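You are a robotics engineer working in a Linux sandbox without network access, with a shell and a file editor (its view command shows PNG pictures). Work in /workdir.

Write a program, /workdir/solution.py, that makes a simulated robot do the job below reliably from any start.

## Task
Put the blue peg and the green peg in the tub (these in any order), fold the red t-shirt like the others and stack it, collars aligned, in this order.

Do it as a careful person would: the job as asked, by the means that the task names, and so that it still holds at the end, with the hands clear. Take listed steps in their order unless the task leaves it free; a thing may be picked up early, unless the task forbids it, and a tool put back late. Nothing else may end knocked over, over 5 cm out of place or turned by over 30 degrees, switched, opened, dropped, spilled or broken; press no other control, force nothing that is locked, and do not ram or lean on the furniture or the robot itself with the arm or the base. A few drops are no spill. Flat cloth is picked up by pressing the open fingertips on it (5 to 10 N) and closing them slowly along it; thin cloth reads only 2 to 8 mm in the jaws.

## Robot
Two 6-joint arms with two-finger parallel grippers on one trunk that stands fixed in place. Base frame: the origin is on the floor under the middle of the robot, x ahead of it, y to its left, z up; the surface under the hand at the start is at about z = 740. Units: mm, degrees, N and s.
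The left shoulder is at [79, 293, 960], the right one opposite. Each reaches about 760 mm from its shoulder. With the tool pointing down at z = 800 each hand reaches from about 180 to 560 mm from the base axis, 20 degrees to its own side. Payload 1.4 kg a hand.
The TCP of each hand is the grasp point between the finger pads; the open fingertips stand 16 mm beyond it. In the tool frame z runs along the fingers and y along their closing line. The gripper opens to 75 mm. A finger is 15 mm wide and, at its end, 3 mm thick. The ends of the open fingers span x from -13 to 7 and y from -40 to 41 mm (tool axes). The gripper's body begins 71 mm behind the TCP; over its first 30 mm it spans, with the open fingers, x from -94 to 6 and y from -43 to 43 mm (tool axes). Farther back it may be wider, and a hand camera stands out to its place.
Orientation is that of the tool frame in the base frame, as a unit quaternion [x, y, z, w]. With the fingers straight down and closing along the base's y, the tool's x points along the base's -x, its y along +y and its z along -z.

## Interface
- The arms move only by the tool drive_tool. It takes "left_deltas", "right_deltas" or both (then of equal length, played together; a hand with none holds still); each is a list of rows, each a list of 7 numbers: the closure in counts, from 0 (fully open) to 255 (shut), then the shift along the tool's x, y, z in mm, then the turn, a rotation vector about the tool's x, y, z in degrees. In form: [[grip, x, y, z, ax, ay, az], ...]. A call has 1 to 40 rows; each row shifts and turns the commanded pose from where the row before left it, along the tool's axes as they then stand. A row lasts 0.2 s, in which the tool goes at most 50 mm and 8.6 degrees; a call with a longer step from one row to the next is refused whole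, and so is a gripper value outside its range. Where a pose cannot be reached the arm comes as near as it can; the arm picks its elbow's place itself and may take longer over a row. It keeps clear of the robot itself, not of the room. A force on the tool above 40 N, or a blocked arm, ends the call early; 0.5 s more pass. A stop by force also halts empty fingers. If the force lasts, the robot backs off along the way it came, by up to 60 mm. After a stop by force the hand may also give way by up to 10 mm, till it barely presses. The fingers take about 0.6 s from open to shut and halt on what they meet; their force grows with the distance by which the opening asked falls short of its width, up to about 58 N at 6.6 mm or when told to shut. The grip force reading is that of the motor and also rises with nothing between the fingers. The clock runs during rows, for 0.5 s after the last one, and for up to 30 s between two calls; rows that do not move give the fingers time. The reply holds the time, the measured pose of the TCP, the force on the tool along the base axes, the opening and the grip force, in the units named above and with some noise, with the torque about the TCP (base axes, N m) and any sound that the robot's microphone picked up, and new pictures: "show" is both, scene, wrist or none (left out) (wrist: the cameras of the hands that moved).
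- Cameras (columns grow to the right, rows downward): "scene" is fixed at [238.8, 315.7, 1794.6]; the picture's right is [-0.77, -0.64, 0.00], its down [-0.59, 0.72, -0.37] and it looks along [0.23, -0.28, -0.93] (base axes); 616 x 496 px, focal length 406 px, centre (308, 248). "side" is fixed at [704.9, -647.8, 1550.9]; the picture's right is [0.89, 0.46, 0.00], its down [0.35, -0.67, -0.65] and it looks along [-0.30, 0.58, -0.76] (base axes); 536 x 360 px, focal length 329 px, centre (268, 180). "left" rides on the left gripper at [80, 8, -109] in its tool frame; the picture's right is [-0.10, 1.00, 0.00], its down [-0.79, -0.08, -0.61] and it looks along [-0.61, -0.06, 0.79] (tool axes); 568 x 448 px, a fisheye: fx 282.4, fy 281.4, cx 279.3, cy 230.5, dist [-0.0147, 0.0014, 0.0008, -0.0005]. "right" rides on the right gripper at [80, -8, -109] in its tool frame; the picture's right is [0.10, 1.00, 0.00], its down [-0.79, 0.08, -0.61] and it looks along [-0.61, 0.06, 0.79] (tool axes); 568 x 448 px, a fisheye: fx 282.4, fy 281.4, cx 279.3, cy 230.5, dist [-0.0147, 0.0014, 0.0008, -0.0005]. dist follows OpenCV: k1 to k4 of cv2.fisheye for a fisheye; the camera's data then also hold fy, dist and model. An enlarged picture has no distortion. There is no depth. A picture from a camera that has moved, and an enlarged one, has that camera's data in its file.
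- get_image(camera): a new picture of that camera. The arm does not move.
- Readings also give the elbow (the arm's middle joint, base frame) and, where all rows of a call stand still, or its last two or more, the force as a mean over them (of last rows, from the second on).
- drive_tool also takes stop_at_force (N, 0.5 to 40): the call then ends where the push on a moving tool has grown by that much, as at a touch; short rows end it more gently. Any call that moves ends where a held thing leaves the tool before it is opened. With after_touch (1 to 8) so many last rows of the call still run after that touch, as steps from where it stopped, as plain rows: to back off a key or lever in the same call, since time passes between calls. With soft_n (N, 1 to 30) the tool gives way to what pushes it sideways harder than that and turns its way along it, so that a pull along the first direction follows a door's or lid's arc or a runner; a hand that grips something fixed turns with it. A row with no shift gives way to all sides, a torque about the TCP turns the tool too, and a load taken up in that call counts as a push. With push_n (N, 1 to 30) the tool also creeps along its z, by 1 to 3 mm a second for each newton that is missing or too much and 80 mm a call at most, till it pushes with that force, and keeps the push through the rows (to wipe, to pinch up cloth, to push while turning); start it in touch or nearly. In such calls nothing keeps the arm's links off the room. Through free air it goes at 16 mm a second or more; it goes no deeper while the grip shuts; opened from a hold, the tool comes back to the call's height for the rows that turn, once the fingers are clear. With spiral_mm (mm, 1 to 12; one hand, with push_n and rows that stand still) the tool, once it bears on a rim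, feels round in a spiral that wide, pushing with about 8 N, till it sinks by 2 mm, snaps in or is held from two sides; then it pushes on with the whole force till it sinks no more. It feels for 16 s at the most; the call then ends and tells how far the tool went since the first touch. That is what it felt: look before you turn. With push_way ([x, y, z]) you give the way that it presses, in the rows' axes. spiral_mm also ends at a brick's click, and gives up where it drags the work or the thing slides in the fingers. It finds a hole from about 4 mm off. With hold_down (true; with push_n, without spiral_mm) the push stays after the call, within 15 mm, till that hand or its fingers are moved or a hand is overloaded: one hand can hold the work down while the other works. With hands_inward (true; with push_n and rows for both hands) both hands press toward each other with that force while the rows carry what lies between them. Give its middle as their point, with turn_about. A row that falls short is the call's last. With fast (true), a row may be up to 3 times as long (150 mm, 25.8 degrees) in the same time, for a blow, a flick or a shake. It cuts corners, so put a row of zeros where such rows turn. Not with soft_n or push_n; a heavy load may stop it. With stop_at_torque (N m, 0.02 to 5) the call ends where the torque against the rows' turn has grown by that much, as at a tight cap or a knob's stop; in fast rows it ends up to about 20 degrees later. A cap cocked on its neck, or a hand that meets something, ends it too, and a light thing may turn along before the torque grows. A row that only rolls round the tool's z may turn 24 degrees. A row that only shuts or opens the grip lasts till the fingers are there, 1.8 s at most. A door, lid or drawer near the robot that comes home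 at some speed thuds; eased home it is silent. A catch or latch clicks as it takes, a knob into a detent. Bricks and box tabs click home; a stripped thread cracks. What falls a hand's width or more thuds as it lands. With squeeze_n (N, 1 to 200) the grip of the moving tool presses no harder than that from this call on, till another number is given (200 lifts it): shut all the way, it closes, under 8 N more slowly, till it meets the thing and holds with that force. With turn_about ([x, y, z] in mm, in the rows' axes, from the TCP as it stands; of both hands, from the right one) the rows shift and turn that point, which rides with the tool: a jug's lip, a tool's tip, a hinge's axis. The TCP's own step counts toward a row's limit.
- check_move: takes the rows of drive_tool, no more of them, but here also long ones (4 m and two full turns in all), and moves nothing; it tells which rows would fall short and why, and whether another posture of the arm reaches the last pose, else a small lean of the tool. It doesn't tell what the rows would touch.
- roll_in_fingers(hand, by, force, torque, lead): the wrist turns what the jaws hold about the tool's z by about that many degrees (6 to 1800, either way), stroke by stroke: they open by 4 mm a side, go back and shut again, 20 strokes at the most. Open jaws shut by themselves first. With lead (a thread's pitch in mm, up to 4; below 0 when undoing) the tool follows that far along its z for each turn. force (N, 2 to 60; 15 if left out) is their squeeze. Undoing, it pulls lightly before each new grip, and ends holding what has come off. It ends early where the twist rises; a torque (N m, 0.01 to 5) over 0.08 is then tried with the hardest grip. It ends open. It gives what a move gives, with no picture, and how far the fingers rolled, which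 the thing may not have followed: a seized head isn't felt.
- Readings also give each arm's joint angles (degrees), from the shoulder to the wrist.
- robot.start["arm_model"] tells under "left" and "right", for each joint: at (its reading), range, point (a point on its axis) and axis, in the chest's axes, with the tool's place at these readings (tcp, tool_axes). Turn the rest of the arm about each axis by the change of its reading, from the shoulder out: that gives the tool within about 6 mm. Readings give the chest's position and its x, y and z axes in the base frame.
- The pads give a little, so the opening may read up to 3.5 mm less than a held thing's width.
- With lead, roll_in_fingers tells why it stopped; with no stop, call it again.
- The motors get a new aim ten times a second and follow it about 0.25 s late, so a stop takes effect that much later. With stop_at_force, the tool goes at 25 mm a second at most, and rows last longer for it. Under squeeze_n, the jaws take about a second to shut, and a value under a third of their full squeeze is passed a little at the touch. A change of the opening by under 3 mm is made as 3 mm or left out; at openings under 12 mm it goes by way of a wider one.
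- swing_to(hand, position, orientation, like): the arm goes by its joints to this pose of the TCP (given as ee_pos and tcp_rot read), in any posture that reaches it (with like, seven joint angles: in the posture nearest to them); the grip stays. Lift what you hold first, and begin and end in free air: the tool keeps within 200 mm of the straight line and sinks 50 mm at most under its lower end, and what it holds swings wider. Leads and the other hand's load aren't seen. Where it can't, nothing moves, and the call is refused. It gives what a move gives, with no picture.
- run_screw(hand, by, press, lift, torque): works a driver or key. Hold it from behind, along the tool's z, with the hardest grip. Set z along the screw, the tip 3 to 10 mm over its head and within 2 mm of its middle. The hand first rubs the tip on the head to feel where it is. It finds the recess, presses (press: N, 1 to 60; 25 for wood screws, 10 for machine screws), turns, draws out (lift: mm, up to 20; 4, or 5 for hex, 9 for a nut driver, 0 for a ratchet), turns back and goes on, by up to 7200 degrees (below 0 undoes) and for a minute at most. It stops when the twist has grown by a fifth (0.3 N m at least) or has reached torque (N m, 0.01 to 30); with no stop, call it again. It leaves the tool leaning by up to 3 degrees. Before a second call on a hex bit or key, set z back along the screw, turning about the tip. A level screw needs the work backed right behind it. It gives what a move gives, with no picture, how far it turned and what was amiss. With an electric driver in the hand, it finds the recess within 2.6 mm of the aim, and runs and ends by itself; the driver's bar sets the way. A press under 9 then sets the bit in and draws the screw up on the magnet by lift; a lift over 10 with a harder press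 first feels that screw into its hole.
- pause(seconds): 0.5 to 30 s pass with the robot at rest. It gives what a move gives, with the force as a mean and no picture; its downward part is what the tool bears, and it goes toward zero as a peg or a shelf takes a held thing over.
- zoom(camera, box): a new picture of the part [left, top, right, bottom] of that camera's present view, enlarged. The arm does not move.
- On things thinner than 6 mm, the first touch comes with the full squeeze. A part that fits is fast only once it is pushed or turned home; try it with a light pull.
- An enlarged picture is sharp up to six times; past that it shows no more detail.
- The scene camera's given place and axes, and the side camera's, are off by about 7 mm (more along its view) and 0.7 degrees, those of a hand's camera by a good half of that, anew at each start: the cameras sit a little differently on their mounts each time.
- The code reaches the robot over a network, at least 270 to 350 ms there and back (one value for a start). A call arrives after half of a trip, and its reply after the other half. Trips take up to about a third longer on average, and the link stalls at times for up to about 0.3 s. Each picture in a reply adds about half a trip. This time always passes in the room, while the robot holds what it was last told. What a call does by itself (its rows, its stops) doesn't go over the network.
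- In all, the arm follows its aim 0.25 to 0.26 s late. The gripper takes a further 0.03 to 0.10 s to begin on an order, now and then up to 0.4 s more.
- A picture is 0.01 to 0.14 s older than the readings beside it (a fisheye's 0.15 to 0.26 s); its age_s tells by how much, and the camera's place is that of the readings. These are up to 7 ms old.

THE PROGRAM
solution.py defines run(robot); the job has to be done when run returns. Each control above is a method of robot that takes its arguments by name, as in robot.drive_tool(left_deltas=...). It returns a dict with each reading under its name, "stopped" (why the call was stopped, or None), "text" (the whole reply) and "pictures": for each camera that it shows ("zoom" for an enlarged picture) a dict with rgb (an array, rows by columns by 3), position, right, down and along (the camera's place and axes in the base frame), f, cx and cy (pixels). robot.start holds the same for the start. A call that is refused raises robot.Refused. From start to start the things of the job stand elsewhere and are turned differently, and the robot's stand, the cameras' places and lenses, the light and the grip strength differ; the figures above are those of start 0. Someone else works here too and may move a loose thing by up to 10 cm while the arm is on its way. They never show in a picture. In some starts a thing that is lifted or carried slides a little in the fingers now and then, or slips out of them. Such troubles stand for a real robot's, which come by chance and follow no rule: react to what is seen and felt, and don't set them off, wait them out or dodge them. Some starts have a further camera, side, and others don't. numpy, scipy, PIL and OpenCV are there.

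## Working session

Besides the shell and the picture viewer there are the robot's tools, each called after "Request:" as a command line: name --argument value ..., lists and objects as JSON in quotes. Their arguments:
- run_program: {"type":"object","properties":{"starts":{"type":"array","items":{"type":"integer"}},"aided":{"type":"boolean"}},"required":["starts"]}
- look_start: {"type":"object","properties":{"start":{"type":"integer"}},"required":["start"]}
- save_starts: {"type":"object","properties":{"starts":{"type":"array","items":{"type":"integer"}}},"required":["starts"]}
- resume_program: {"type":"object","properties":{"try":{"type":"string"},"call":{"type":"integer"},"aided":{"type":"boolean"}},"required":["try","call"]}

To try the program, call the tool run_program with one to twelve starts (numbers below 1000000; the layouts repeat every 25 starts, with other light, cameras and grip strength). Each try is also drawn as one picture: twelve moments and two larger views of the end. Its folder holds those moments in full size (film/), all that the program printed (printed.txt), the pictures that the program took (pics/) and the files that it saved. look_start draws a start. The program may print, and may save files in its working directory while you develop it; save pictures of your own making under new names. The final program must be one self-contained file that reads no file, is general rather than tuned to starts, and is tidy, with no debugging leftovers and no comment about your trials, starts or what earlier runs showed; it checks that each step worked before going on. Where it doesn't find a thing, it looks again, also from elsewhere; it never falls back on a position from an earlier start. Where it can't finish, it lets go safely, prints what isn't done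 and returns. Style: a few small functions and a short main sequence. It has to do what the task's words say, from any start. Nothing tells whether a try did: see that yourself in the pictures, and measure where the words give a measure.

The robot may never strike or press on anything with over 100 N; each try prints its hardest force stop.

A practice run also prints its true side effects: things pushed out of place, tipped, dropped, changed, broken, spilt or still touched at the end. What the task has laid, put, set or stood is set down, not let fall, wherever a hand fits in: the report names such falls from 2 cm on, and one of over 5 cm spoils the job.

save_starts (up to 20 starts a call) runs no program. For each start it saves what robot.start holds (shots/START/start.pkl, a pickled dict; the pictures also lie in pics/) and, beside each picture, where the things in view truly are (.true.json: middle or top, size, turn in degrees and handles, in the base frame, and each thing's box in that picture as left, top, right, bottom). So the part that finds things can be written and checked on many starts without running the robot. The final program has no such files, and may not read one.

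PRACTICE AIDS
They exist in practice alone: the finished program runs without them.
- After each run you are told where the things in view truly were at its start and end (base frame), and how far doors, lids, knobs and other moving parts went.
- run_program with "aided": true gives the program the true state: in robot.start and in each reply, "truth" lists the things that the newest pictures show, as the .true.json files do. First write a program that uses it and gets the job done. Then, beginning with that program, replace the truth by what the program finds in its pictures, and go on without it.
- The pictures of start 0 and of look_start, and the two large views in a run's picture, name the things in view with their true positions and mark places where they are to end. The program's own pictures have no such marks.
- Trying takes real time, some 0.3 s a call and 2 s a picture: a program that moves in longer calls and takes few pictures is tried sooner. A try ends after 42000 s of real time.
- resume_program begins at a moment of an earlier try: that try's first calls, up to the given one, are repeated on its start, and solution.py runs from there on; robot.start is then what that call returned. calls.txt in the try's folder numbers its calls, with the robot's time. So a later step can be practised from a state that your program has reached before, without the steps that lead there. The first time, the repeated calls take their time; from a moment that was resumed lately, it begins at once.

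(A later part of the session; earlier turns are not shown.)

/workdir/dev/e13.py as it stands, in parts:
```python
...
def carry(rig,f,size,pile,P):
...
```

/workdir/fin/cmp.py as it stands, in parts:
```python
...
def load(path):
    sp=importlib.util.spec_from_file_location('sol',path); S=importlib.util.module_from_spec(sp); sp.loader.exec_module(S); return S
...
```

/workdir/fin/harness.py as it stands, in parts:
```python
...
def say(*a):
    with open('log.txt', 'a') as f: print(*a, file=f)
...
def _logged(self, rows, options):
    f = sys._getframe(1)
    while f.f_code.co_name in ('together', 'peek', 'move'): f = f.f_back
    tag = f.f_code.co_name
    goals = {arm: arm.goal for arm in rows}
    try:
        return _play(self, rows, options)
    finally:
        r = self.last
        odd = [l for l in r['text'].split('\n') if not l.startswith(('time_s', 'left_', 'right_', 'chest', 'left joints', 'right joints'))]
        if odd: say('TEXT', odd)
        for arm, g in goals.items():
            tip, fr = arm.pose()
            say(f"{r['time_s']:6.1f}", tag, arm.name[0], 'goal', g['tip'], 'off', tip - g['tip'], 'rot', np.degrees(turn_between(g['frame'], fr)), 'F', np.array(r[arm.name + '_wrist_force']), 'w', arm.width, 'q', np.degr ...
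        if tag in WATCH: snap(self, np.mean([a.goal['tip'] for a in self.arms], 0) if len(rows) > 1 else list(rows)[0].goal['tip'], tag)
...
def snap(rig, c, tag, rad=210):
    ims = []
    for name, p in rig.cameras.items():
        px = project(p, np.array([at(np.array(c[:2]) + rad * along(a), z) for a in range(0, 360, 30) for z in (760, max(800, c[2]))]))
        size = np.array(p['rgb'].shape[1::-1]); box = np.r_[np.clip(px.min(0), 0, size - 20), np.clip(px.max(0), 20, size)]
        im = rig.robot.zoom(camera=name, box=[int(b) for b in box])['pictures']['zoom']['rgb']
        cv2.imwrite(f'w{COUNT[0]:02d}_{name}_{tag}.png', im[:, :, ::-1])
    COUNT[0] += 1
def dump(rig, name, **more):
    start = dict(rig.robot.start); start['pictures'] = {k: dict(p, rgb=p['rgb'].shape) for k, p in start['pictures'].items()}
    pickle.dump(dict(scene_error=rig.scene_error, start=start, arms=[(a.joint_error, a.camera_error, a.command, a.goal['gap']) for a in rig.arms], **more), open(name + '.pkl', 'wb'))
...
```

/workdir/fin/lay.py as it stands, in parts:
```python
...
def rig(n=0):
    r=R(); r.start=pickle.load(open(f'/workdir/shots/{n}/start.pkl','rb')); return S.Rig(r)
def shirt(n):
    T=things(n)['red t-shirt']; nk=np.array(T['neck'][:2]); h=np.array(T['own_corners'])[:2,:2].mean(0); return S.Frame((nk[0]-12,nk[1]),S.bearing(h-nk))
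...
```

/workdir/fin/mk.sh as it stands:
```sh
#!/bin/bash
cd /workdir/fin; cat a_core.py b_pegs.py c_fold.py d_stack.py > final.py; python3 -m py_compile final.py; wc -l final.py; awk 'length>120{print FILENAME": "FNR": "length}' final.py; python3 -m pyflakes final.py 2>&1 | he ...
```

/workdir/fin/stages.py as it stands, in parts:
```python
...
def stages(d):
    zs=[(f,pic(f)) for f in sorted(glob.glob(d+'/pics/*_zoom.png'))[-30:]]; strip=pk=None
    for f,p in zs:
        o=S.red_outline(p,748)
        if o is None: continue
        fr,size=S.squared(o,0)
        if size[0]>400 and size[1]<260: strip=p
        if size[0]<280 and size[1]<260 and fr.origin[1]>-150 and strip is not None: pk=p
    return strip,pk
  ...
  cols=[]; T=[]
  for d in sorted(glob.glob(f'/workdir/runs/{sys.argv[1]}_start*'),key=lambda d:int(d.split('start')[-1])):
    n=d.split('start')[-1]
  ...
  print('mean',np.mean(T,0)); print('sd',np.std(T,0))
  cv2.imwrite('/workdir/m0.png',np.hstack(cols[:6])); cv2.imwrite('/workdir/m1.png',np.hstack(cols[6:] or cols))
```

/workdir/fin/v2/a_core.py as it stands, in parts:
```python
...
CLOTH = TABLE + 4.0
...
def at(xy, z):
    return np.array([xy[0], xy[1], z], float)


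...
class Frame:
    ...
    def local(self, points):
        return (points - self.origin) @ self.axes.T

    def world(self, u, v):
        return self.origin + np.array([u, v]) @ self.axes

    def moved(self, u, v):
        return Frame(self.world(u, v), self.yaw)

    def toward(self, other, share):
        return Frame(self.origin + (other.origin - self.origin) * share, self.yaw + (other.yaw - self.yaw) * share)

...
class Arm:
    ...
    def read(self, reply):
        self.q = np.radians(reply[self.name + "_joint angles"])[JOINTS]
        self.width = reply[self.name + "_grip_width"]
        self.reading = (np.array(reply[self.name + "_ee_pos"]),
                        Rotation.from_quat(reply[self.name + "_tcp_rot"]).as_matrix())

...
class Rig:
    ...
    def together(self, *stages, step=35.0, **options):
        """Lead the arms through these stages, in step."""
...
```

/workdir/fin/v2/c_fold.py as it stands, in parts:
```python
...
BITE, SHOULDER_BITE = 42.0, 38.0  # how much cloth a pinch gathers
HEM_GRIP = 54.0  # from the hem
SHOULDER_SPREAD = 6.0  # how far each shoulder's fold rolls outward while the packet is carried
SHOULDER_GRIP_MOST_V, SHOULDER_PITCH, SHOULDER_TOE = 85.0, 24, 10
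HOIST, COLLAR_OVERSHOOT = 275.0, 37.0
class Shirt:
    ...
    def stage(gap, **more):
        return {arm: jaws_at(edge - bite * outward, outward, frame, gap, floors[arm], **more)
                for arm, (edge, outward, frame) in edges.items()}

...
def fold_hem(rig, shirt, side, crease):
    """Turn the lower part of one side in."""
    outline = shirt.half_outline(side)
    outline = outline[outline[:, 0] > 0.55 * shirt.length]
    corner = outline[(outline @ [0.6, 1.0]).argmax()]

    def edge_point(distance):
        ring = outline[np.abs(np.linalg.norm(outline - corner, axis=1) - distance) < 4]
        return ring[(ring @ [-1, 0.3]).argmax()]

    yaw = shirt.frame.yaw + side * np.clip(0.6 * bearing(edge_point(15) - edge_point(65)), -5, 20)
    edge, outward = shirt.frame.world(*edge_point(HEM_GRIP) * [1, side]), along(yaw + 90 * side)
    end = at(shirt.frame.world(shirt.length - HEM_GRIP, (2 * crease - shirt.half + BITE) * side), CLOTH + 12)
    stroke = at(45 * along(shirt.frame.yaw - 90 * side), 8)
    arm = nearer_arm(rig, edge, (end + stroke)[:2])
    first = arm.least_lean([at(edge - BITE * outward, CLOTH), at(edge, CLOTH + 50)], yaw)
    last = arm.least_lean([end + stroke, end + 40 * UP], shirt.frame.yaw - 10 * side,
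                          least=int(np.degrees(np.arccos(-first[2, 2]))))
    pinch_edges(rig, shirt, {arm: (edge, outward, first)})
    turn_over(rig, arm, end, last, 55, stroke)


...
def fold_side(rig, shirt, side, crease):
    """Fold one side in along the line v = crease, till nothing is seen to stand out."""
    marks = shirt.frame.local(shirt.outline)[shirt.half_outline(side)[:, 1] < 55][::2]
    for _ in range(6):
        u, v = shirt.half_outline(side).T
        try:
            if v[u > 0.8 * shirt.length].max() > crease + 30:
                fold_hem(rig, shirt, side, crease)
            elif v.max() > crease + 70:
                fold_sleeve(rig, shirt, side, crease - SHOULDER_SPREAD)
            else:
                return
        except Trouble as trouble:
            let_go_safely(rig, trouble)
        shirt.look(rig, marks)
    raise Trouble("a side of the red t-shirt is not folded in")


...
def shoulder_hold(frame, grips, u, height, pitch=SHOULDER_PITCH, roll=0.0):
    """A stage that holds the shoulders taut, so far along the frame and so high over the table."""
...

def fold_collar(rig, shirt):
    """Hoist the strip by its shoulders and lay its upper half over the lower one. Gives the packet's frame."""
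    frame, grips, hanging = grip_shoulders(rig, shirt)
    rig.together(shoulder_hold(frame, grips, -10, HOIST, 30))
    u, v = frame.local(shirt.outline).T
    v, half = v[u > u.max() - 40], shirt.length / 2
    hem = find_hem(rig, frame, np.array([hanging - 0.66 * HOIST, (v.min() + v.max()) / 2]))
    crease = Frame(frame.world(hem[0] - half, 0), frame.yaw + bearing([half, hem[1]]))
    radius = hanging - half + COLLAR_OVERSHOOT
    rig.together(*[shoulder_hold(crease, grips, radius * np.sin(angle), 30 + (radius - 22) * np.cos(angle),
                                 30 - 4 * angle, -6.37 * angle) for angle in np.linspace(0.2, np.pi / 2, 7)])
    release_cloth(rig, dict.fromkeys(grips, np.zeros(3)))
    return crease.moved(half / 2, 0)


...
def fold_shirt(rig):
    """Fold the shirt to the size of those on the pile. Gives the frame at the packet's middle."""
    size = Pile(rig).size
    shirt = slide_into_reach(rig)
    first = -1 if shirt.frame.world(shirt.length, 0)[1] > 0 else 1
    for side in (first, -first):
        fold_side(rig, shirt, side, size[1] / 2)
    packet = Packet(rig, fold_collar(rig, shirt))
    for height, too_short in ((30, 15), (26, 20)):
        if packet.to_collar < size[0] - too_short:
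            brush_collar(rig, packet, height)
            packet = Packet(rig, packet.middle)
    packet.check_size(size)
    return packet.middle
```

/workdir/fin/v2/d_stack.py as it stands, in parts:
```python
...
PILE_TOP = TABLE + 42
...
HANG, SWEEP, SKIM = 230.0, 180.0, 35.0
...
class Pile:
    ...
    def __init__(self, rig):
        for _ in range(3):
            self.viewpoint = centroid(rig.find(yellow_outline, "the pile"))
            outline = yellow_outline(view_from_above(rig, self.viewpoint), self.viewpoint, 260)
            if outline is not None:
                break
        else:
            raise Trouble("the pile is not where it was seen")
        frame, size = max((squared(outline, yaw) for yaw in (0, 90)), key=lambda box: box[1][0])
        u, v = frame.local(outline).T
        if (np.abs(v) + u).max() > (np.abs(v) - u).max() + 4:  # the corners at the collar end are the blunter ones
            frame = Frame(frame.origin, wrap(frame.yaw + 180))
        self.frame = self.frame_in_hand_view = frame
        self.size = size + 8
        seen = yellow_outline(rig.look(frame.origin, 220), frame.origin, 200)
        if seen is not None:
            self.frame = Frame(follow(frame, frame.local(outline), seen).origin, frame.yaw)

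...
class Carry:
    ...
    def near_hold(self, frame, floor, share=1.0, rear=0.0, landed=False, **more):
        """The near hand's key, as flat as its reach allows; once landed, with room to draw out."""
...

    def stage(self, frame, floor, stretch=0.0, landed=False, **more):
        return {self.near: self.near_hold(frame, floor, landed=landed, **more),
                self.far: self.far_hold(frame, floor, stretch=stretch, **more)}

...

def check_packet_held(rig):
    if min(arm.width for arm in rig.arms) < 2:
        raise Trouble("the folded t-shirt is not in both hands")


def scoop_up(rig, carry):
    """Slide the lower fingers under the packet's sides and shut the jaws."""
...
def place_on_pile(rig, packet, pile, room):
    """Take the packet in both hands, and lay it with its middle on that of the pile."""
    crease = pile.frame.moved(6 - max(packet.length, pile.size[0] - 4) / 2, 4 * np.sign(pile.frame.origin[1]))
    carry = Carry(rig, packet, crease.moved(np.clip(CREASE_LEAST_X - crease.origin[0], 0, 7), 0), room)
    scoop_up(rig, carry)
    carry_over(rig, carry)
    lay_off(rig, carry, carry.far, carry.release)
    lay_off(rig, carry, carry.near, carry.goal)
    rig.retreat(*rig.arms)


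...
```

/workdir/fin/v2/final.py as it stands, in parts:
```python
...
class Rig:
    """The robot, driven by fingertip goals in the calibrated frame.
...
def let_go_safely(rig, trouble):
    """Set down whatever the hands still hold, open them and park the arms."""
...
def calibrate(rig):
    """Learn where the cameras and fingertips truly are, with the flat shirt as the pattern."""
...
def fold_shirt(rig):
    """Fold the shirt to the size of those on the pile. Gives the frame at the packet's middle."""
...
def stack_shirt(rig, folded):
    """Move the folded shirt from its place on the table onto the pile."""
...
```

View /workdir/m1.png

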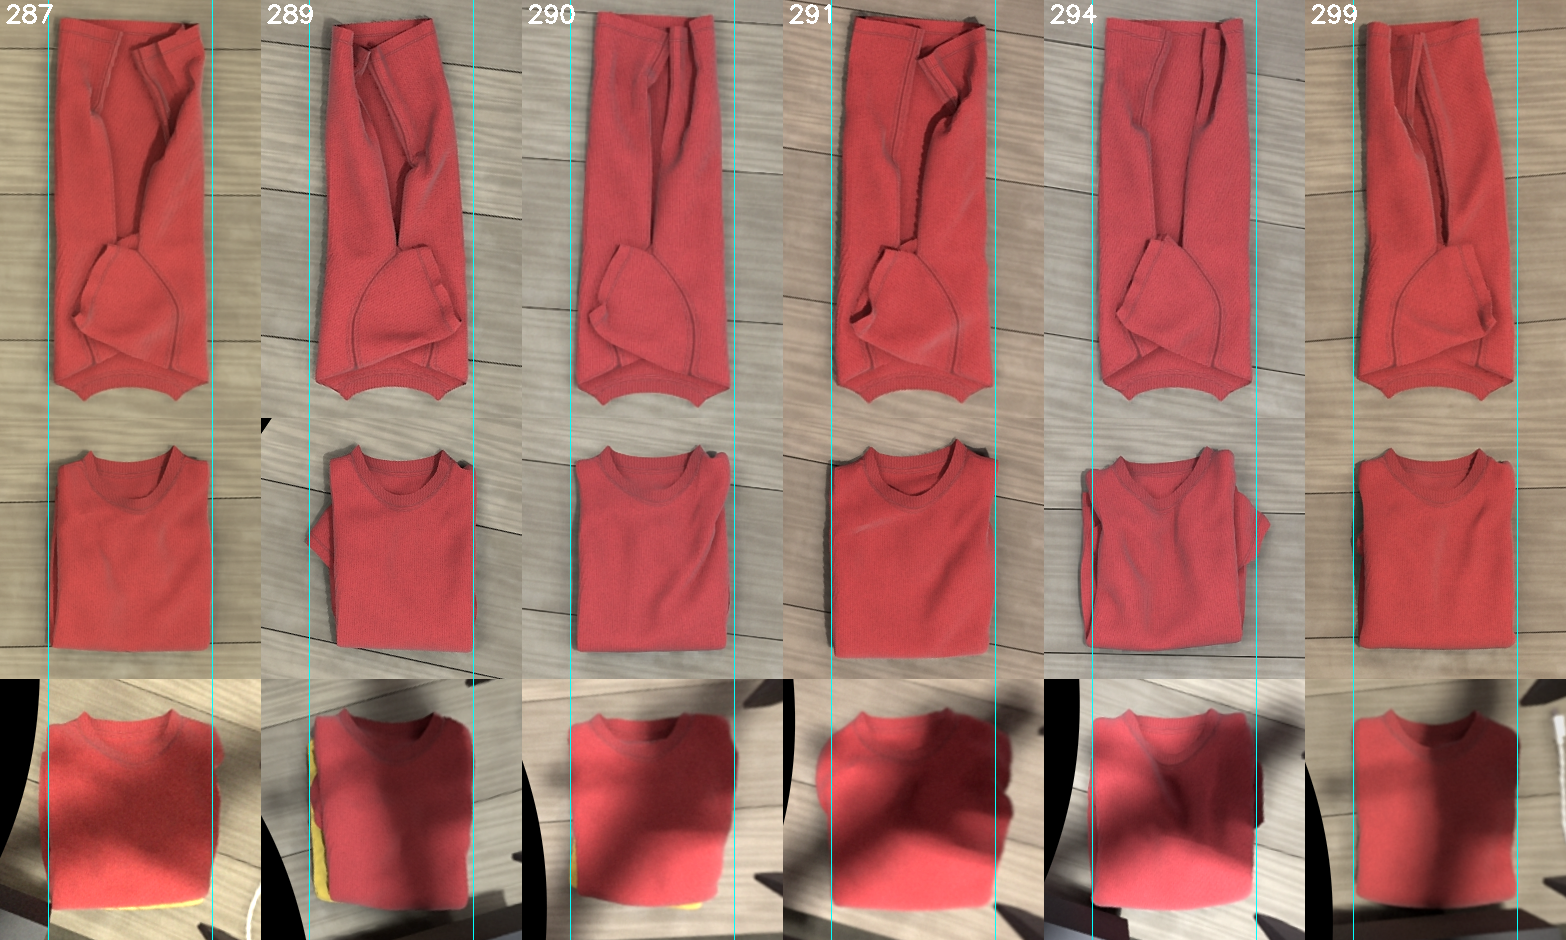

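```bash
cd /workdir/fin && cat > hoists.py <<'E'
import sys,glob,numpy as np,cv2
from stages import *
ims=[]
for d in sorted(glob.glob(f'/workdir/runs/{sys.argv[1]}_start*'),key=lambda d:int(d.split('start')[-1])):
    n=d.split('start')[-1]
    zs=[pic(f) for f in sorted(glob.glob(d+'/pics/*_zoom.png'))]
    strip,pk=stages(d)
    k=[i for i,p in enumerate(zs) if p['rgb'].shape==strip['rgb'].shape and (p['rgb']==strip['rgb']).all()][0]
    im=zs[k+1]['rgb'][:,:,::-1]; im=cv2.resize(im,(390,390)); im=np.clip(im*(200/np.percentile(im[...,2],95)),0,255).astype(np.uint8)
    cv2.putText(im,n,(5,22),0,.8,(255,255,255),2); ims.append(im)
while len(ims)%4: ims.append(ims[0]*0)
cv2.imwrite('/workdir/m0.png',np.vstack([np.hstack(ims[i:i+4]) for i in range(0,len(ims),4)]))
E
python3 hoists.py 034; ls /workdir/runs/034_start291 /workdir/runs/034_start291/film; cat /workdir/shots/3/pics/*scene.true.json | python3 -c "
import json,sys
for t in json.load(sys.stdin)['things']:
    if 'shirt' in t['name']: print(t)"
```

```text
/workdir/runs/034_start291:
calls.txt
film
film.png
pics
printed.txt
solution.py

/workdir/runs/034_start291/film:
00_0s.png
01_24s.png
02_46s.png
03_64s.png
04_89s.png
05_118s.png
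06_153s.png
07_192s.png
08_239s.png
09_283s.png
10_356s.png
11_423s.png
{'name': 'red t-shirt', 'centre': [440.0, -22.0, 742.0], 'corners': [[661.0, 158.0, 742.0], [309.0, 222.0, 743.0], [341.0, -281.0, 743.0], [681.0, -174.0, 742.0]], 'top_z': 748.0, 'own_corners': [[661.0, 158.0, 742.0], [681.0, -174.0, 742.0], [341.0, -281.0, 743.0], [309.0, 222.0, 743.0]], 'lies_open': 1.0, 'neck': [238.0, -35.0, 742.0], 'box': [179, 154, 439, 417]}
{'name': 'folded yellow t-shirt', 'centre': [355.0, -392.0, 771.0], 'size': [189.0, 229.0, 21.0], 'yaw': -70.0, 'tilt': 0, 'foot_top_z': [761.0, 782.0], 'box': [307, 393, 448, 496]}
{'name': 'folded blue t-shirt', 'centre': [368.0, -393.0, 750.0], 'size': [189.0, 229.0, 21.0], 'yaw': -73.0, 'tilt': 0, 'foot_top_z': [738.0, 762.0], 'box': [368, 393, 450, 496]}
```

View /workdir/m0.png

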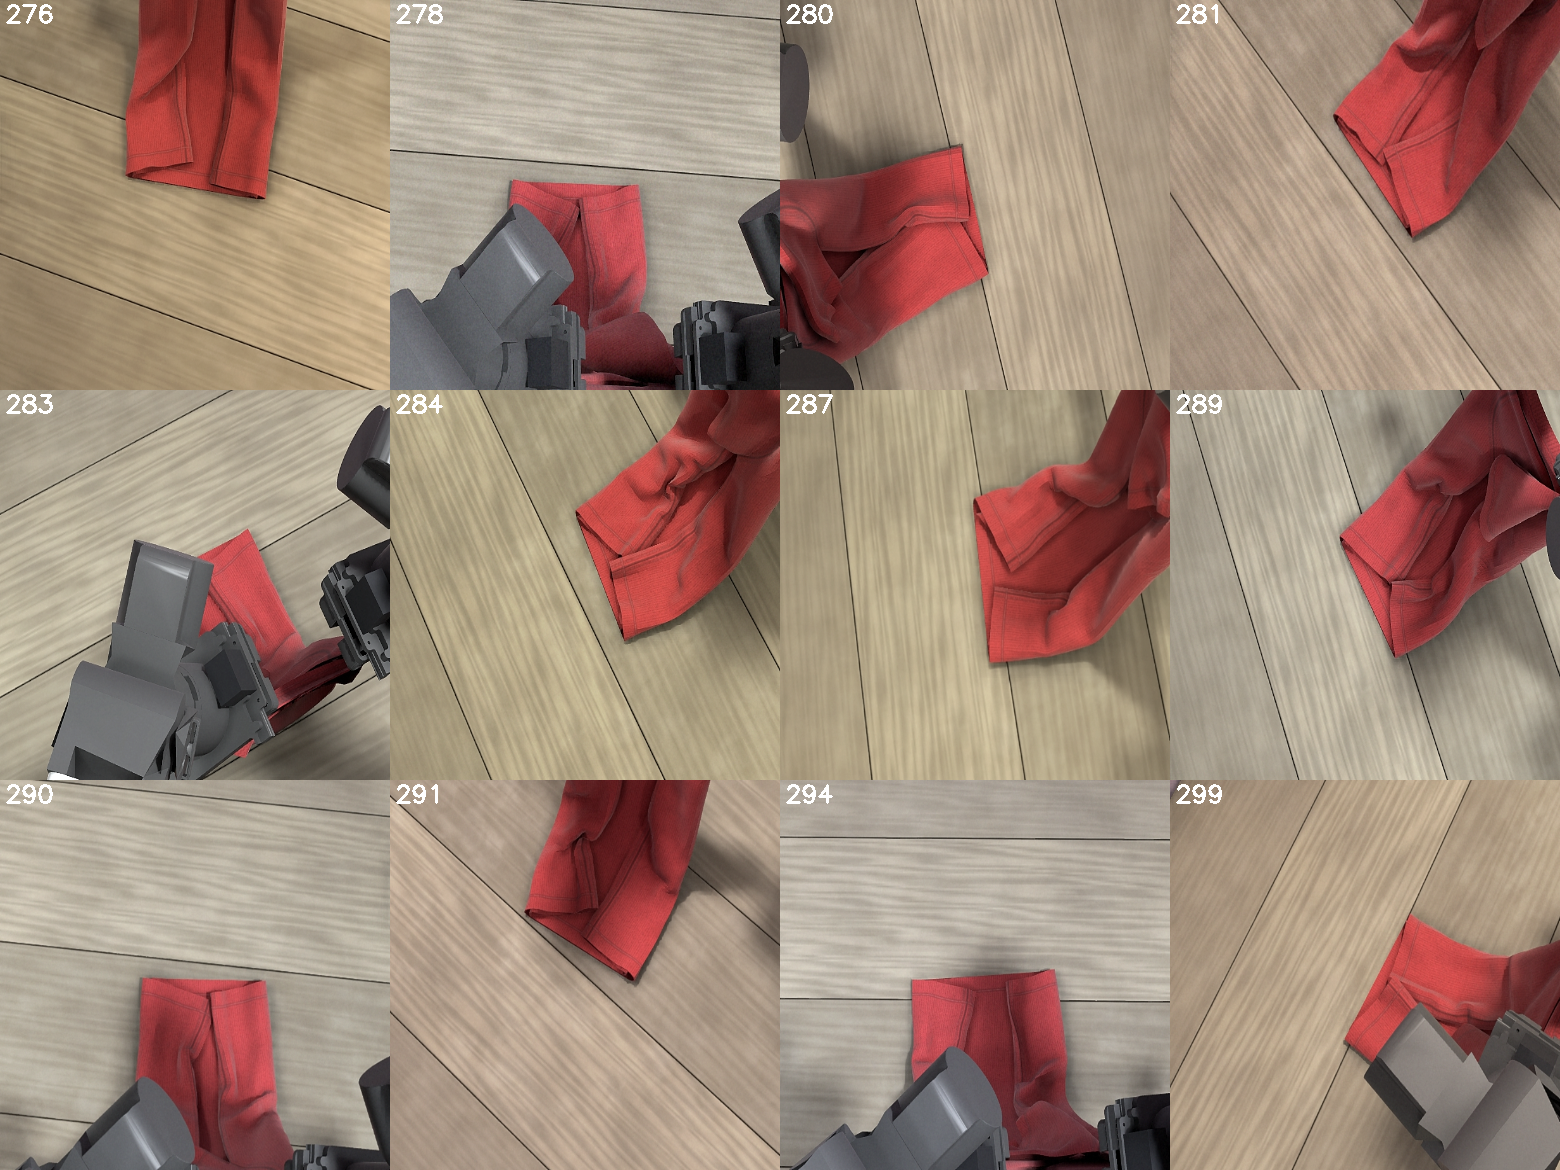

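```bash
cd /workdir/fin && cat mkres.py b_probe.py b_stack.py finals.py; sed -n 1,200p /workdir/runs/034_start294/calls.txt | cut -c1-110 | sed -n 75,150p; ls /workdir/runs/034_start*/pics/000_side.png
```

```text
import sys,pickle,base64,os,json,numpy as np,cv2
d=f'/workdir/runs/{sys.argv[1]}'
if os.path.exists(d+'/folded.pkl'): st=pickle.load(open(d+'/folded.pkl','rb'))
else:
    st=pickle.load(open(d+'/state.pkl' if os.path.exists(d+'/state.pkl') else '/workdir/runs/029_start264/state.pkl','rb')); st.pop('scene'); st['start']['pictures']={}
    if not os.path.exists(d+'/state.pkl'): st['scene_error']*=0; st['arms']=[(a*0,b*0,c,e) for a,b,c,e in st['arms']]
    for k in ('scene','side'):
        if os.path.exists(f'{d}/pics/000_{k}.json'):
            p=json.load(open(f'{d}/pics/000_{k}.json')); p={a:(np.array(v) if isinstance(v,list) else v) for a,v in p.items()}; p['rgb']=cv2.imread(f'{d}/pics/000_{k}.png').shape; st['start']['pictures'][k]=p
open('/workdir/solution.py','w').write(open('/workdir/fin/final.py').read()+open('/workdir/fin/harness.py').read()+f'BLOB={base64.b64encode(pickle.dumps(st))!r}\n'+open(sys.argv[2]).read())
print(list(st['start']['pictures']))
def probe(rig, arm, keys):
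    keep = arm.command; rows = []
    for key in keys:
        rows += arm.rows_to(arm.reading_at(key['tip'], key['frame']), 50.0, 1)
    arm.command = keep
    text = rig.robot.check_move(**{arm.name + '_deltas': rows})['text']
    return ' | '.join(l for l in text.split('\n') if not l.startswith(('time_s', 'left_', 'right_', 'chest', 'left joints', 'right joints')))[:330]
def run(robot):
    rig, st = restore(robot, BLOB)
    try:
        pile = Pile(rig); packet = Packet(rig, Frame([380, 90], 0))
        say('pile', pile.frame.origin, pile.frame.yaw, 'packet', packet.frame.origin, packet.frame.yaw, packet.length, packet.width)
        carry = Carry(rig, packet, pile.frame.moved(-111, -4)); say('splays', list(carry.first_splay.values()))
        for arm in rig.arms:
            key = carry.hold(arm, carry.packet, carry.first_splay[arm], TABLE, SCOOP_TILT, SCOOP_GAP, 181)
            rig.approach(arm, key['tip'][:2] + [50, 0])
        rig.together({arm: carry.hold(arm, carry.packet, s, TABLE + 90, SCOOP_TILT, SCOOP_GAP, 61) for arm, s in carry.first_splay.items()})
        for arm in rig.arms:
            for dx in (10, 0, -10, -20, -30):
                for splay in ((-25, -15, -5) if arm.side < 0 else (-15, 0, 15)):
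                    keys = [carry.hold(arm, carry.packet.moved(dx, 0), splay, TABLE + h, SCOOP_TILT, SCOOP_GAP, b) for h, b in ((90, 61), (-4, 61), (-4, 30), (-4, 0))]
                    cam = [(lambda p: p[0] + p[1] @ HAND_CAMERA)(arm.reading_at(k['tip'], k['frame'])) for k in keys[1::2]]
                    say(arm.name, dx, splay, within_reach(arm, *keys), *[np.degrees(arm.inverse(k['tip'], k['frame'])[0]) for k in keys[1::2]], *cam, probe(rig, arm, keys))
        scoop_up(rig, carry)
    except Exception: print(traceback.format_exc()[-500:])
def run(robot):
    rig, st = restore(robot, BLOB)
    WATCH.update({'scoop_up', 'carry_over', 'lay_off', 'retreat'})
    try:
        pile = Pile(rig); packet = Packet(rig, Frame([380, 0], 0))
        say('pile', pile.frame.origin, pile.frame.yaw, 'packet', packet.frame.origin, packet.frame.yaw, packet.length, packet.width)
        _init = Carry.__init__
        def init(self, *a):
            _init(self, *a); say('carry u', self.u, 'release', self.release.origin, 'goal', self.goal.origin, 'splays', list(self.first_splay.values()), list(self.last_splay.values()), 'over', self.plan_sweep()[0].origin)
        Carry.__init__ = init
        place_on_pile(rig, packet, pile, 20)
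        check_stacked(rig, pile)
    except Exception: print(traceback.format_exc()[-500:])
import sys,glob,json,importlib.util,numpy as np,cv2
sp=importlib.util.spec_from_file_location('S','/workdir/fin/final.py'); S=importlib.util.module_from_spec(sp); sp.loader.exec_module(S)
def pic(f):
    p=json.load(open(f[:-4]+'.json')); p={k:(np.array(v) if isinstance(v,list) else v) for k,v in p.items()}; p['rgb']=cv2.imread(f)[:,:,::-1].copy(); return p
def ortho(p,c,z,rad=165,s=0.85):
    rgb,_=S.top_view(p,c,rad,z,s); return np.ascontiguousarray(rgb[::-1,::-1,::-1])
if __name__=='__main__':
    ims=[]
    for d in sorted(glob.glob(f'/workdir/runs/{sys.argv[1]}_start*'),key=lambda d:int(d.split('start')[-1])):
        p=pic(sorted(glob.glob(d+'/pics/*_right.png'))[-1]); o=S.red_outline(p,800)
        im=ortho(p,S.centroid(o) if o is not None else p['position'][:2],795); cv2.putText(im,d.split('start')[-1],(5,22),0,.8,(255,255,255),2); ims.append(im)
    while len(ims)%4: ims.append(ims[0]*0)
    cv2.imwrite('/workdir/m0.png',np.vstack([np.hstack(ims[i:i+4]) for i in range(0,len(ims),4)]))
75 184.7 s zoom
76 185.4 s zoom
77 187.9 s swing_to
78 190.1 s swing_to
79 193.0 s drive_tool
80 195.5 s drive_tool
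81 198.9 s drive_tool
82 200.6 s drive_tool
83 202.8 s swing_to
84 205.0 s swing_to
85 205.4 s zoom
86 207.9 s swing_to
87 210.4 s drive_tool
88 212.7 s drive_tool
89 216.0 s drive_tool
90 219.2 s drive_tool
91 222.6 s drive_tool
92 223.8 s drive_tool
93 226.2 s swing_to
94 226.6 s zoom
95 229.2 s swing_to
96 231.1 s drive_tool
97 233.4 s drive_tool
98 236.5 s drive_tool
99 241.5 s drive_tool
100 245.3 s drive_tool
101 246.6 s drive_tool
102 249.2 s swing_to
103 249.5 s zoom
104 252.0 s swing_to
105 255.0 s drive_tool
106 257.2 s drive_tool
107 260.3 s drive_tool
108 263.4 s drive_tool
109 266.6 s drive_tool
110 267.9 s drive_tool
111 270.1 s swing_to
112 270.5 s zoom
113 272.6 s swing_to
114 275.0 s drive_tool
115 277.2 s drive_tool
116 280.3 s drive_tool
117 285.2 s drive_tool
118 289.1 s drive_tool
119 290.4 s drive_tool
120 292.8 s swing_to
121 293.2 s zoom
122 295.8 s swing_to
123 297.7 s swing_to
124 301.9 s drive_tool
125 303.4 s drive_tool
126 305.8 s drive_tool
127 308.8 s drive_tool
128 310.8 s drive_tool
129 313.5 s drive_tool
130 313.9 s zoom
131 318.0 s drive_tool
132 320.8 s drive_tool
133 322.1 s drive_tool
134 324.5 s swing_to
135 326.6 s swing_to
136 326.9 s zoom
137 327.5 s zoom
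138 328.0 s zoom
139 329.7 s swing_to
140 332.8 s drive_tool
141 334.5 s swing_to
142 334.9 s zoom
143 335.5 s zoom
144 336.0 s zoom
145 340.6 s swing_to
146 342.7 s swing_to
147 346.5 s drive_tool
148 348.8 s drive_tool
149 352.7 s drive_tool
150 355.4 s drive_tool
/workdir/runs/034_start276/pics/000_side.png
/workdir/runs/034_start278/pics/000_side.png
/workdir/runs/034_start280/pics/000_side.png
/workdir/runs/034_start281/pics/000_side.png
/workdir/runs/034_start283/pics/000_side.png
/workdir/runs/034_start284/pics/000_side.png
/workdir/runs/034_start287/pics/000_side.png
/workdir/runs/034_start289/pics/000_side.png
/workdir/runs/034_start290/pics/000_side.png
/workdir/runs/034_start291/pics/000_side.png
/workdir/runs/034_start294/pics/000_side.png
/workdir/runs/034_start299/pics/000_side.png
```

```bash
cd /workdir/fin && python3 - <<'E'
def sub(f,*pairs):
    s=open(f).read()
    for a,b in pairs:
        assert s.count(a)==1,(f,a,s.count(a)); s=s.replace(a,b)
    open(f,'w').write(s)
sub('b_pegs.py') if False else None
import re
src={f:open(f).read() for f in ('b_pegs.py','c_fold.py','d_stack.py')}
F=[f for f in src if 'def fold_collar' in src[f]][0]; print(F)
sub(F,
('SHOULDER_SPREAD = 6.0  # how far','HEM_DRAG = 8.0  # how far stroking it flat drags a turned hem along\nSHOULDER_SPREAD = 7.0  # how far'),
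('''    end = at(shirt.frame.world(shirt.length - HEM_GRIP, (2 * crease - shirt.half + BITE) * side), CLOTH + 12)
''','''    across = 2 * crease - shirt.half + BITE + HEM_DRAG
    end = at(shirt.frame.world(shirt.length - HEM_GRIP, across * side), CLOTH + 12)
'''),
('> crease + 30:','> crease + 34:'),('> crease + 70:','> crease + 74:'),
('''    """Hoist the strip by its shoulders and lay its upper half over the lower one. Gives the packet's frame."""
''','''    """Hoist the strip by its shoulders and lay its upper half over the lower one. Gives the packet's frame.

    The upper half is laid down as it hangs, so that the sleeves are trapped between the halves before they can dangle.
    """
'''),
('''    radius = hanging - half + COLLAR_OVERSHOOT
    rig.together(*[shoulder_hold(crease, grips, radius * np.sin(angle), 30 + (radius - 22) * np.cos(angle),
                                 30 - 4 * angle, -6.37 * angle) for angle in np.linspace(0.2, np.pi / 2, 7)])
''','''    reach = hanging - half + COLLAR_OVERSHOOT
    rig.together(*[shoulder_hold(crease, grips, reach * share, 30 + (reach - 30) * (1 - share) ** 1.25,
                                 30 - 6 * share, -10 * share) for share in np.linspace(0.05, 1, 6)])
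'''),
('((30, 15), (26, 20))','((30, 7), (26, 12))'))
sub('d_stack.py',
('''        self.frame = self.frame_in_hand_view = frame
        self.size = size + 8
''','''        self.frame = self.frame_in_hand_view = frame
'''),
('        frame, size = max((squared','        frame, self.size = max((squared'),
('pile.size[0] - 4) / 2','pile.size[0] + 4) / 2'),
('''    def stage(self, frame, floor, stretch=0.0, landed=False, **more):
        return {self.near: self.near_hold(frame, floor, landed=landed, **more),
''','''    def stage(self, frame, floor, stretch=0.0, landed=False, slew=0.0, **more):
        """Both hands' keys; slew holds the near hand back, which swings the collar end to its side."""
        return {self.near: self.near_hold(frame.moved(-slew, 0), floor, landed=landed, **more),
'''),
('''    check_packet_held(rig)
    rig.together(carry.stage(over.toward(release, 0.1), carry.high - 25, stretch, rear=rear, step=12),
                 carry.stage(over.toward(release, 0.75), PILE_TOP + SKIM + 5, stretch / 2, rear=rear, step=10),
                 carry.stage(release, PILE_TOP + SKIM, rear=rear, step=10),
''','''    check_packet_held(rig)
    sweep = dict(slew=abs(release.local(over.origin)[1]) / 3.5, rear=rear, step=10)
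    rig.together(carry.stage(over.toward(release, 0.1), carry.high - 25, stretch, **sweep),
                 carry.stage(over.toward(release, 0.75), PILE_TOP + SKIM + 5, stretch / 2, **sweep),
                 carry.stage(release, PILE_TOP + SKIM, **sweep),
'''))
E
./mk.sh 2>&1 | grep -v pyflakes; python3 undefined.py; python3 full.py 3 | tail -4; cat stk.py; python3 stk.py 2>&1 | tail -30
```

```text
c_fold.py
1358 final.py
unused {'run'}
unused methods []
done: fold the red t-shirt
overhang at the crease, right, collar and left edges (mm): [3. 2. 3. 3.]
done: stack it neatly
122 set() {'blue': array([-4.,  5.]), 'green': array([ -3., -23.])} 14
import os,sys,traceback,numpy as np
from cmp import load,Mock,YEL
import lay
np.set_printoptions(precision=0,suppress=True,linewidth=200)
for n in range(25):
  for dx,room in ((0,20),):
    S=load('/workdir/fin/final.py'); S.FRICTION_LAG*=0; S.LAG_PER_REACH*=0; S.STEADY_SAG*=0; S.STIFFNESS*=1e6
    s=lay.shirt(n); m=Mock(S,n,s,S.Frame(lay.PILES[n][:2],lay.PILES[n][2])); rig=S.Rig(m); rig.park()
    pk=lay.R(); pk.frame=S.Frame((S.COLLAR_X+abs(s.yaw),s.origin[1]),s.yaw).moved(72+dx,0); pk.width=178; pk.length=235
    pl=lay.R(); pl.frame=m.pile; pl.size=np.array([227,189]); info=[]
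    I=S.Carry.__init__
    def init(self,*a): I(self,*a); info.append((list(self.first_splay.values()),list(self.last_splay.values())))
    S.Carry.__init__=init
    worst=[0]; inv=S.Arm.inverse; C=S.Arm.commands
    def commands(self,goals):
        q=self.q
        for g in goals:
            q,miss=self.inverse(g['tip'],g['frame'],q)
            if miss>worst[0]: worst[:]=[round(miss,1),self.name,[f.name for f in traceback.extract_stack()][-4:-2]]
        return C(self,goals)
    S.Arm.commands=commands
    W=S.Arm.way_up
    def way_up(self): p=W(self); info.append(p-self.goal['tip']); return p
    S.Arm.way_up=way_up
    try: S.place_on_pile(rig,pk,pl,room)
    except Exception as e: print('FAIL',n,e)
    print(n,*info,worst if worst[0]>1 else '',m.warn or '',end=' ')
  print()
0 ([0, -20], [0, -25]) [ 0.  0. 60.] [ 0.  0. 63.]   
1 ([-10, -25], [-10, -25]) [ 0.  0. 60.] [ 0.  0. 65.]   
2 ([-10, -25], [-10, -25]) [ 0.  0. 60.] [ 0.  0. 65.]   
3 ([-5, -25], [-5, -25]) [ 0.  0. 60.] [ 0.  0. 65.]   
4 ([-20, -25], [-25, -25]) [ 0.  0. 60.] [ 0.  0. 65.]   
5 ([-15, -25], [-15, -25]) [ 0.  0. 60.] [ 0.  0. 65.]   
6 ([20, -25], [35, -25]) [ 0.  0. 60.] [ 0.  0. 65.]   
7 ([0, -25], [0, -25]) [ 0.  0. 60.] [ 0.  0. 65.]   
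8 ([-25, -25], [-25, -25]) [ 0.  0. 60.] [ 0.  0. 65.]   
9 ([5, -20], [5, -25]) [ 0.  0. 60.] [ 0.  0. 65.]   
10 ([0, -25], [0, -25]) [ 0.  0. 60.] [ 0.  0. 64.]   
11 ([-5, -25], [-5, -25]) [ 0.  0. 60.] [ 0.  0. 63.]   
12 ([-25, -25], [-35, -25]) [ 0.  0. 60.] [ 0.  0. 68.]   
13 ([-10, -25], [-10, -25]) [ 0.  0. 60.] [ 0.  0. 64.]   
14 ([0, -25], [0, -25]) [ 0.  0. 60.] [ 0.  0. 65.]   
15 ([20, -25], [30, -25]) [ 0.  0. 60.] [ 0.  0. 65.]   
16 ([-5, -25], [-5, -25]) [ 0.  0. 60.] [ 0.  0. 67.]   
17 ([0, -25], [0, -25]) [ 0.  0. 60.] [ 0.  0. 63.] [np.float64(6.3), 'right', ['place_on_pile', 'carry_over']]  
18 ([5, -25], [5, -25]) [ 0.  0. 60.] [ 0.  0. 65.]   
19 ([-25, -25], [-25, -25]) [ 0.  0. 60.] [ 0.  0. 66.]   
20 ([-10, -25], [-10, -25]) [ 0.  0. 60.] [ 0.  0. 65.]   
21 ([0, -25], [0, -25]) [ 0.  0. 60.] [ 0.  0. 63.]   
22 ([0, -25], [0, -25]) [ 0.  0. 60.] [ 0.  0. 63.]   
23 ([5, -25], [5, -25]) [ 0.  0. 60.] [ 0.  0. 65.]   
24 ([0, -20], [0, -25]) [ 0.  0. 60.] [ 0.  0. 65.]   
```

```bash
cd /workdir/fin && sed -i 's/pl.size=np.array(\[227,189\])/pl.size=np.array([219,181])/' stk.py && cat > exp_tail.py <<'E'
def cuffs(rig, frame, tag):
    r = rig.robot.get_image(camera='scene')
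    for t in r.get('truth', {}).get('things', []) if isinstance(r.get('truth'), dict) else r.get('truth', []):
        if t['name'] == 'red t-shirt':
            c = np.array(t['own_corners'] + [t['neck']]); say('TRUTH', tag, *np.c_[frame.local(c[:, :2]), c[:, 2] - 740])
_together = Rig.together
def _split(self, *stages, **k):
    if sys._getframe(1).f_code.co_name == 'fold_collar' and len(stages) > 3:
        f = sys._getframe(1).f_locals['crease']
        def shot(tag):
            try: snap(self, at(f.world(70, 0), 1000), tag, 190); cuffs(self, f, tag)
            except Exception: say(traceback.format_exc())
        shot('hoist'); _together(self, *stages[:3], **k); shot('mid')
        return _together(self, *stages[3:], **k)
    return _together(self, *stages, **k)
Rig.together = _split
_fold_collar = fold_collar
def fold_collar(rig, shirt):
    dump(rig, 'strip', shirt=dict(shirt.__dict__, frame=(shirt.frame.origin, shirt.frame.yaw))); say('STRIP', rig.last['time_s'])
    return _fold_collar(rig, shirt)
def run(robot):
    rig = Rig(robot)
    rig.cameras = {k: p for k, p in robot.start['pictures'].items() if k in ('scene', 'side')}
    try:
        calibrate(rig)
        folded = fold_shirt(rig)
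        dump(rig, 'folded'); say('FOLDED', rig.last['time_s'])
        try: cuffs(rig, folded, 'folded')
        except Exception: say(traceback.format_exc())
        stack_shirt(rig, folded)
    except Exception as trouble:
        say(traceback.format_exc()); let_go_safely(rig, trouble)
E
cat final.py harness.py exp_tail.py > exp.py; cat full_exp.py | head -50; grep -n "truth" /workdir/*/*.py 2>/dev/null | head -8
```

```text
import sys,os,json,traceback,time
import numpy as np,cv2
from cmp import load,Mock,YEL,PILES
class M(Mock):
    def render(s,p):
        p=super().render(p); S=s.S; im=p['rgb']
        def poly(f,a,b,z,c,r=0):
            q=np.array([f.world(x*(a-r)+r*np.cos(t),y*(b-r)+r*np.sin(t)) for k,(x,y) in enumerate(((1,1),(-1,1),(-1,-1),(1,-1))) for t in np.linspace(k*np.pi/2,(k+1)*np.pi/2,6)])
            d=np.concatenate([np.linspace(a,b,6) for a,b in zip(q,np.roll(q,-1,0))]); cv2.fillPoly(im,[np.clip(S.project(p,np.c_[d,np.full(len(d),z)]),-5000,5000).round().astype(np.int32)],c)
        poly(s.tub,65,50,790,(240,240,235),20); poly(s.tub,61,46,790,(200,200,195),17)
        for k,f in s.pegs.items():
            if s.held.get(k) is None: poly(f,41,11,748,dict(blue=(50,90,200),green=(50,160,80))[k])
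        return p
    def drive_tool(s,**k):
        r=super().drive_tool(**k); S=s.S; s.n+=1
        for h,a in s.arms.items():
            tip,R=a.pose()
            for c,f in s.pegs.items():
                if s.w[h]<8 and s.held.get(c) is None and np.linalg.norm(tip[:2]-f.origin)<15 and tip[2]<770: s.held[c]=h
                if s.held.get(c)==h and s.w[h]>30: s.held[c]=None; s.pegs[c]=S.Frame(tip[:2]+(15*s.tub.axes[1]*(1 if c=='blue' else -1) if tip[1]<-100 else 0),S.bearing(np.cross(R[:,1],S.UP)))
        if s.n in s.stops: r['stopped']='force'
        return r
n=int(sys.argv[1]); os.chdir('/tmp'); S=load('/workdir/fin/exp.py'); S.FRICTION_LAG*=0; S.LAG_PER_REACH*=0; S.STEADY_SAG*=0; S.STIFFNESS*=1e6
TT={t['name']:t for t in json.load(open(f'/workdir/shots/{n}/pics/000_scene.true.json'))['things']}; T=TT['red t-shirt']
nk=np.array(T['neck'][:2]); h=np.array(T['own_corners'])[:2,:2].mean(0); yaw=np.degrees(np.arctan2(*(h-nk)[::-1]))
m=M(S,n,S.Frame((nk[0]-12,nk[1]),yaw),S.Frame(PILES[n][:2],PILES[n][2])); m.tub=S.Frame((580,-380),70); m.pegs=dict(blue=S.Frame((560,330),30),green=S.Frame((400,400),100)); m.held={}; m.n=0; m.stops=eval(os.environ.get('STOPS','()'))
def after(name,fn):
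    f=getattr(S,name)
    def g(*a,**k): r=f(*a,**k); fn(r,*a); return r
    setattr(S,name,g)
def hem(r,rig,sh,side,*a): m.stage[side]=1
def slv(r,rig,sh,side,*a): m.stage[side]=2
def col(*a): m.poly=m.shirt.world(170,0)+YEL*[.85,1]@m.shirt.axes*1.03; m.z=754
def br(*a): m.poly=m.shirt.world(170,0)+YEL@m.shirt.axes*1.03; print('brushed')
def stk(*a): m.poly=m.pile.origin+YEL@m.pile.axes*1.03; m.z=794
after('fold_hem',hem); after('fold_sleeve',slv); after('fold_collar',col); after('brush_collar',br); after('place_on_pile',stk); after('fit_errors',lambda r,*a:print('fit',r))
lg=S.let_go_safely
def let(rig,t):
    if not isinstance(t,S.Trouble): traceback.print_exc()
    lg(rig,t)
S.let_go_safely=let
t=time.process_time(); S.run(m); print(m.n,m.warn,{k:m.tub.local(f.origin).round() for k,f in m.pegs.items()},round(time.process_time()-t))
/workdir/dev/a2.py:29:    T=np.array(next(t for t in D['truth'] if t['name']=='red t-shirt')['own_corners'])[:,:2]
/workdir/dev/a3.py:55:        T=np.array(next(t for t in D['truth'] if t['name']=='red t-shirt')['own_corners'])[:,:2]
/workdir/dev/build027.py:586:def truth(rig,tag):
/workdir/dev/build027.py:587:    r=rig.robot.get_image(camera='scene'); TRUE.update({t['name']:t for t in r.get('truth') or []})
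/workdir/dev/build027.py:1313:    truth(rig,'strip')
/workdir/dev/build027.py:1320:        pile, size = find_pile(rig); truth(rig,'packet')
/workdir/dev/build027.py:1324:            brush_collar(rig, packet, length); truth(rig,'packet')
/workdir/dev/build027.py:1335:            truth(rig,'final')
```

```bash
cd /workdir/fin && sed -i "s/for t in r.get('truth', {}).get('things', \[\]) if isinstance(r.get('truth'), dict) else r.get('truth', \[\]):/for t in r.get('truth') or []:/" exp_tail.py && cat final.py harness.py exp_tail.py > exp.py && rm -f /tmp/log.txt; python3 full_exp.py 3 | tail; grep -A8 Traceback /tmp/log.txt | head -40; tail -3 /tmp/log.txt; ls /tmp/w0*png /tmp/*.pkl
```

```text
fit 0.1260287752695689
brushed
overhang at the crease, right, collar and left edges (mm): [3. 2. 3. 3.]
89 set() {'blue': array([660., 262.]), 'green': array([671., 436.])} 6
Traceback (most recent call last):
  File "/workdir/fin/exp.py", line 1423, in shot
    try: snap(self, at(f.world(70, 0), 1000), tag, 190); cuffs(self, f, tag)
                                                         ~~~~~^^^^^^^^^^^^^^
  File "/workdir/fin/exp.py", line 1414, in cuffs
    r = rig.robot.get_image(camera='scene')
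        ^^^^^^^^^^^^^^^^^^^
AttributeError: 'M' object has no attribute 'get_image'

--
Traceback (most recent call last):
  File "/workdir/fin/exp.py", line 1423, in shot
    try: snap(self, at(f.world(70, 0), 1000), tag, 190); cuffs(self, f, tag)
                                                         ~~~~~^^^^^^^^^^^^^^
  File "/workdir/fin/exp.py", line 1414, in cuffs
    r = rig.robot.get_image(camera='scene')
        ^^^^^^^^^^^^^^^^^^^
AttributeError: 'M' object has no attribute 'get_image'

--
Traceback (most recent call last):
  File "/workdir/fin/exp.py", line 1440, in run
    try: cuffs(rig, folded, 'folded')
         ~~~~~^^^^^^^^^^^^^^^^^^^^^^^
  File "/workdir/fin/exp.py", line 1414, in cuffs
    r = rig.robot.get_image(camera='scene')
        ^^^^^^^^^^^^^^^^^^^
AttributeError: 'M' object has no attribute 'get_image'

 286.0 _split r goal [ 290. -460.  885.] off [-0.  0. -0.] rot [ 0. -0. -0.] F [0 0 0] w 55.88235294117647 q [-28.  11. 111.  58.  90. -48.] 
TEXT ['']
 293.6 _split r goal [ 369. -377.  990.] off [-0. -0. -0.] rot [-0.  0. -0.] F [0 0 0] w 75.0 q [-21.  13.  84.  83.  90.  69.] 
/tmp/folded.pkl
/tmp/state.pkl
/tmp/strip.pkl
/tmp/top_a.pkl
/tmp/w00_scene_hoist.png
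/tmp/w00_side_hoist.png
/tmp/w01_scene_mid.png
/tmp/w01_side_mid.png
```

```bash
cd /workdir/fin && sed -i "s/('together', 'peek', 'move')/('together', 'peek', 'move', '_split')/" harness.py && cat final.py harness.py exp_tail.py > exp.py && python3 -m py_compile exp.py && cp exp.py ../solution.py
```

```text
(no output)
```

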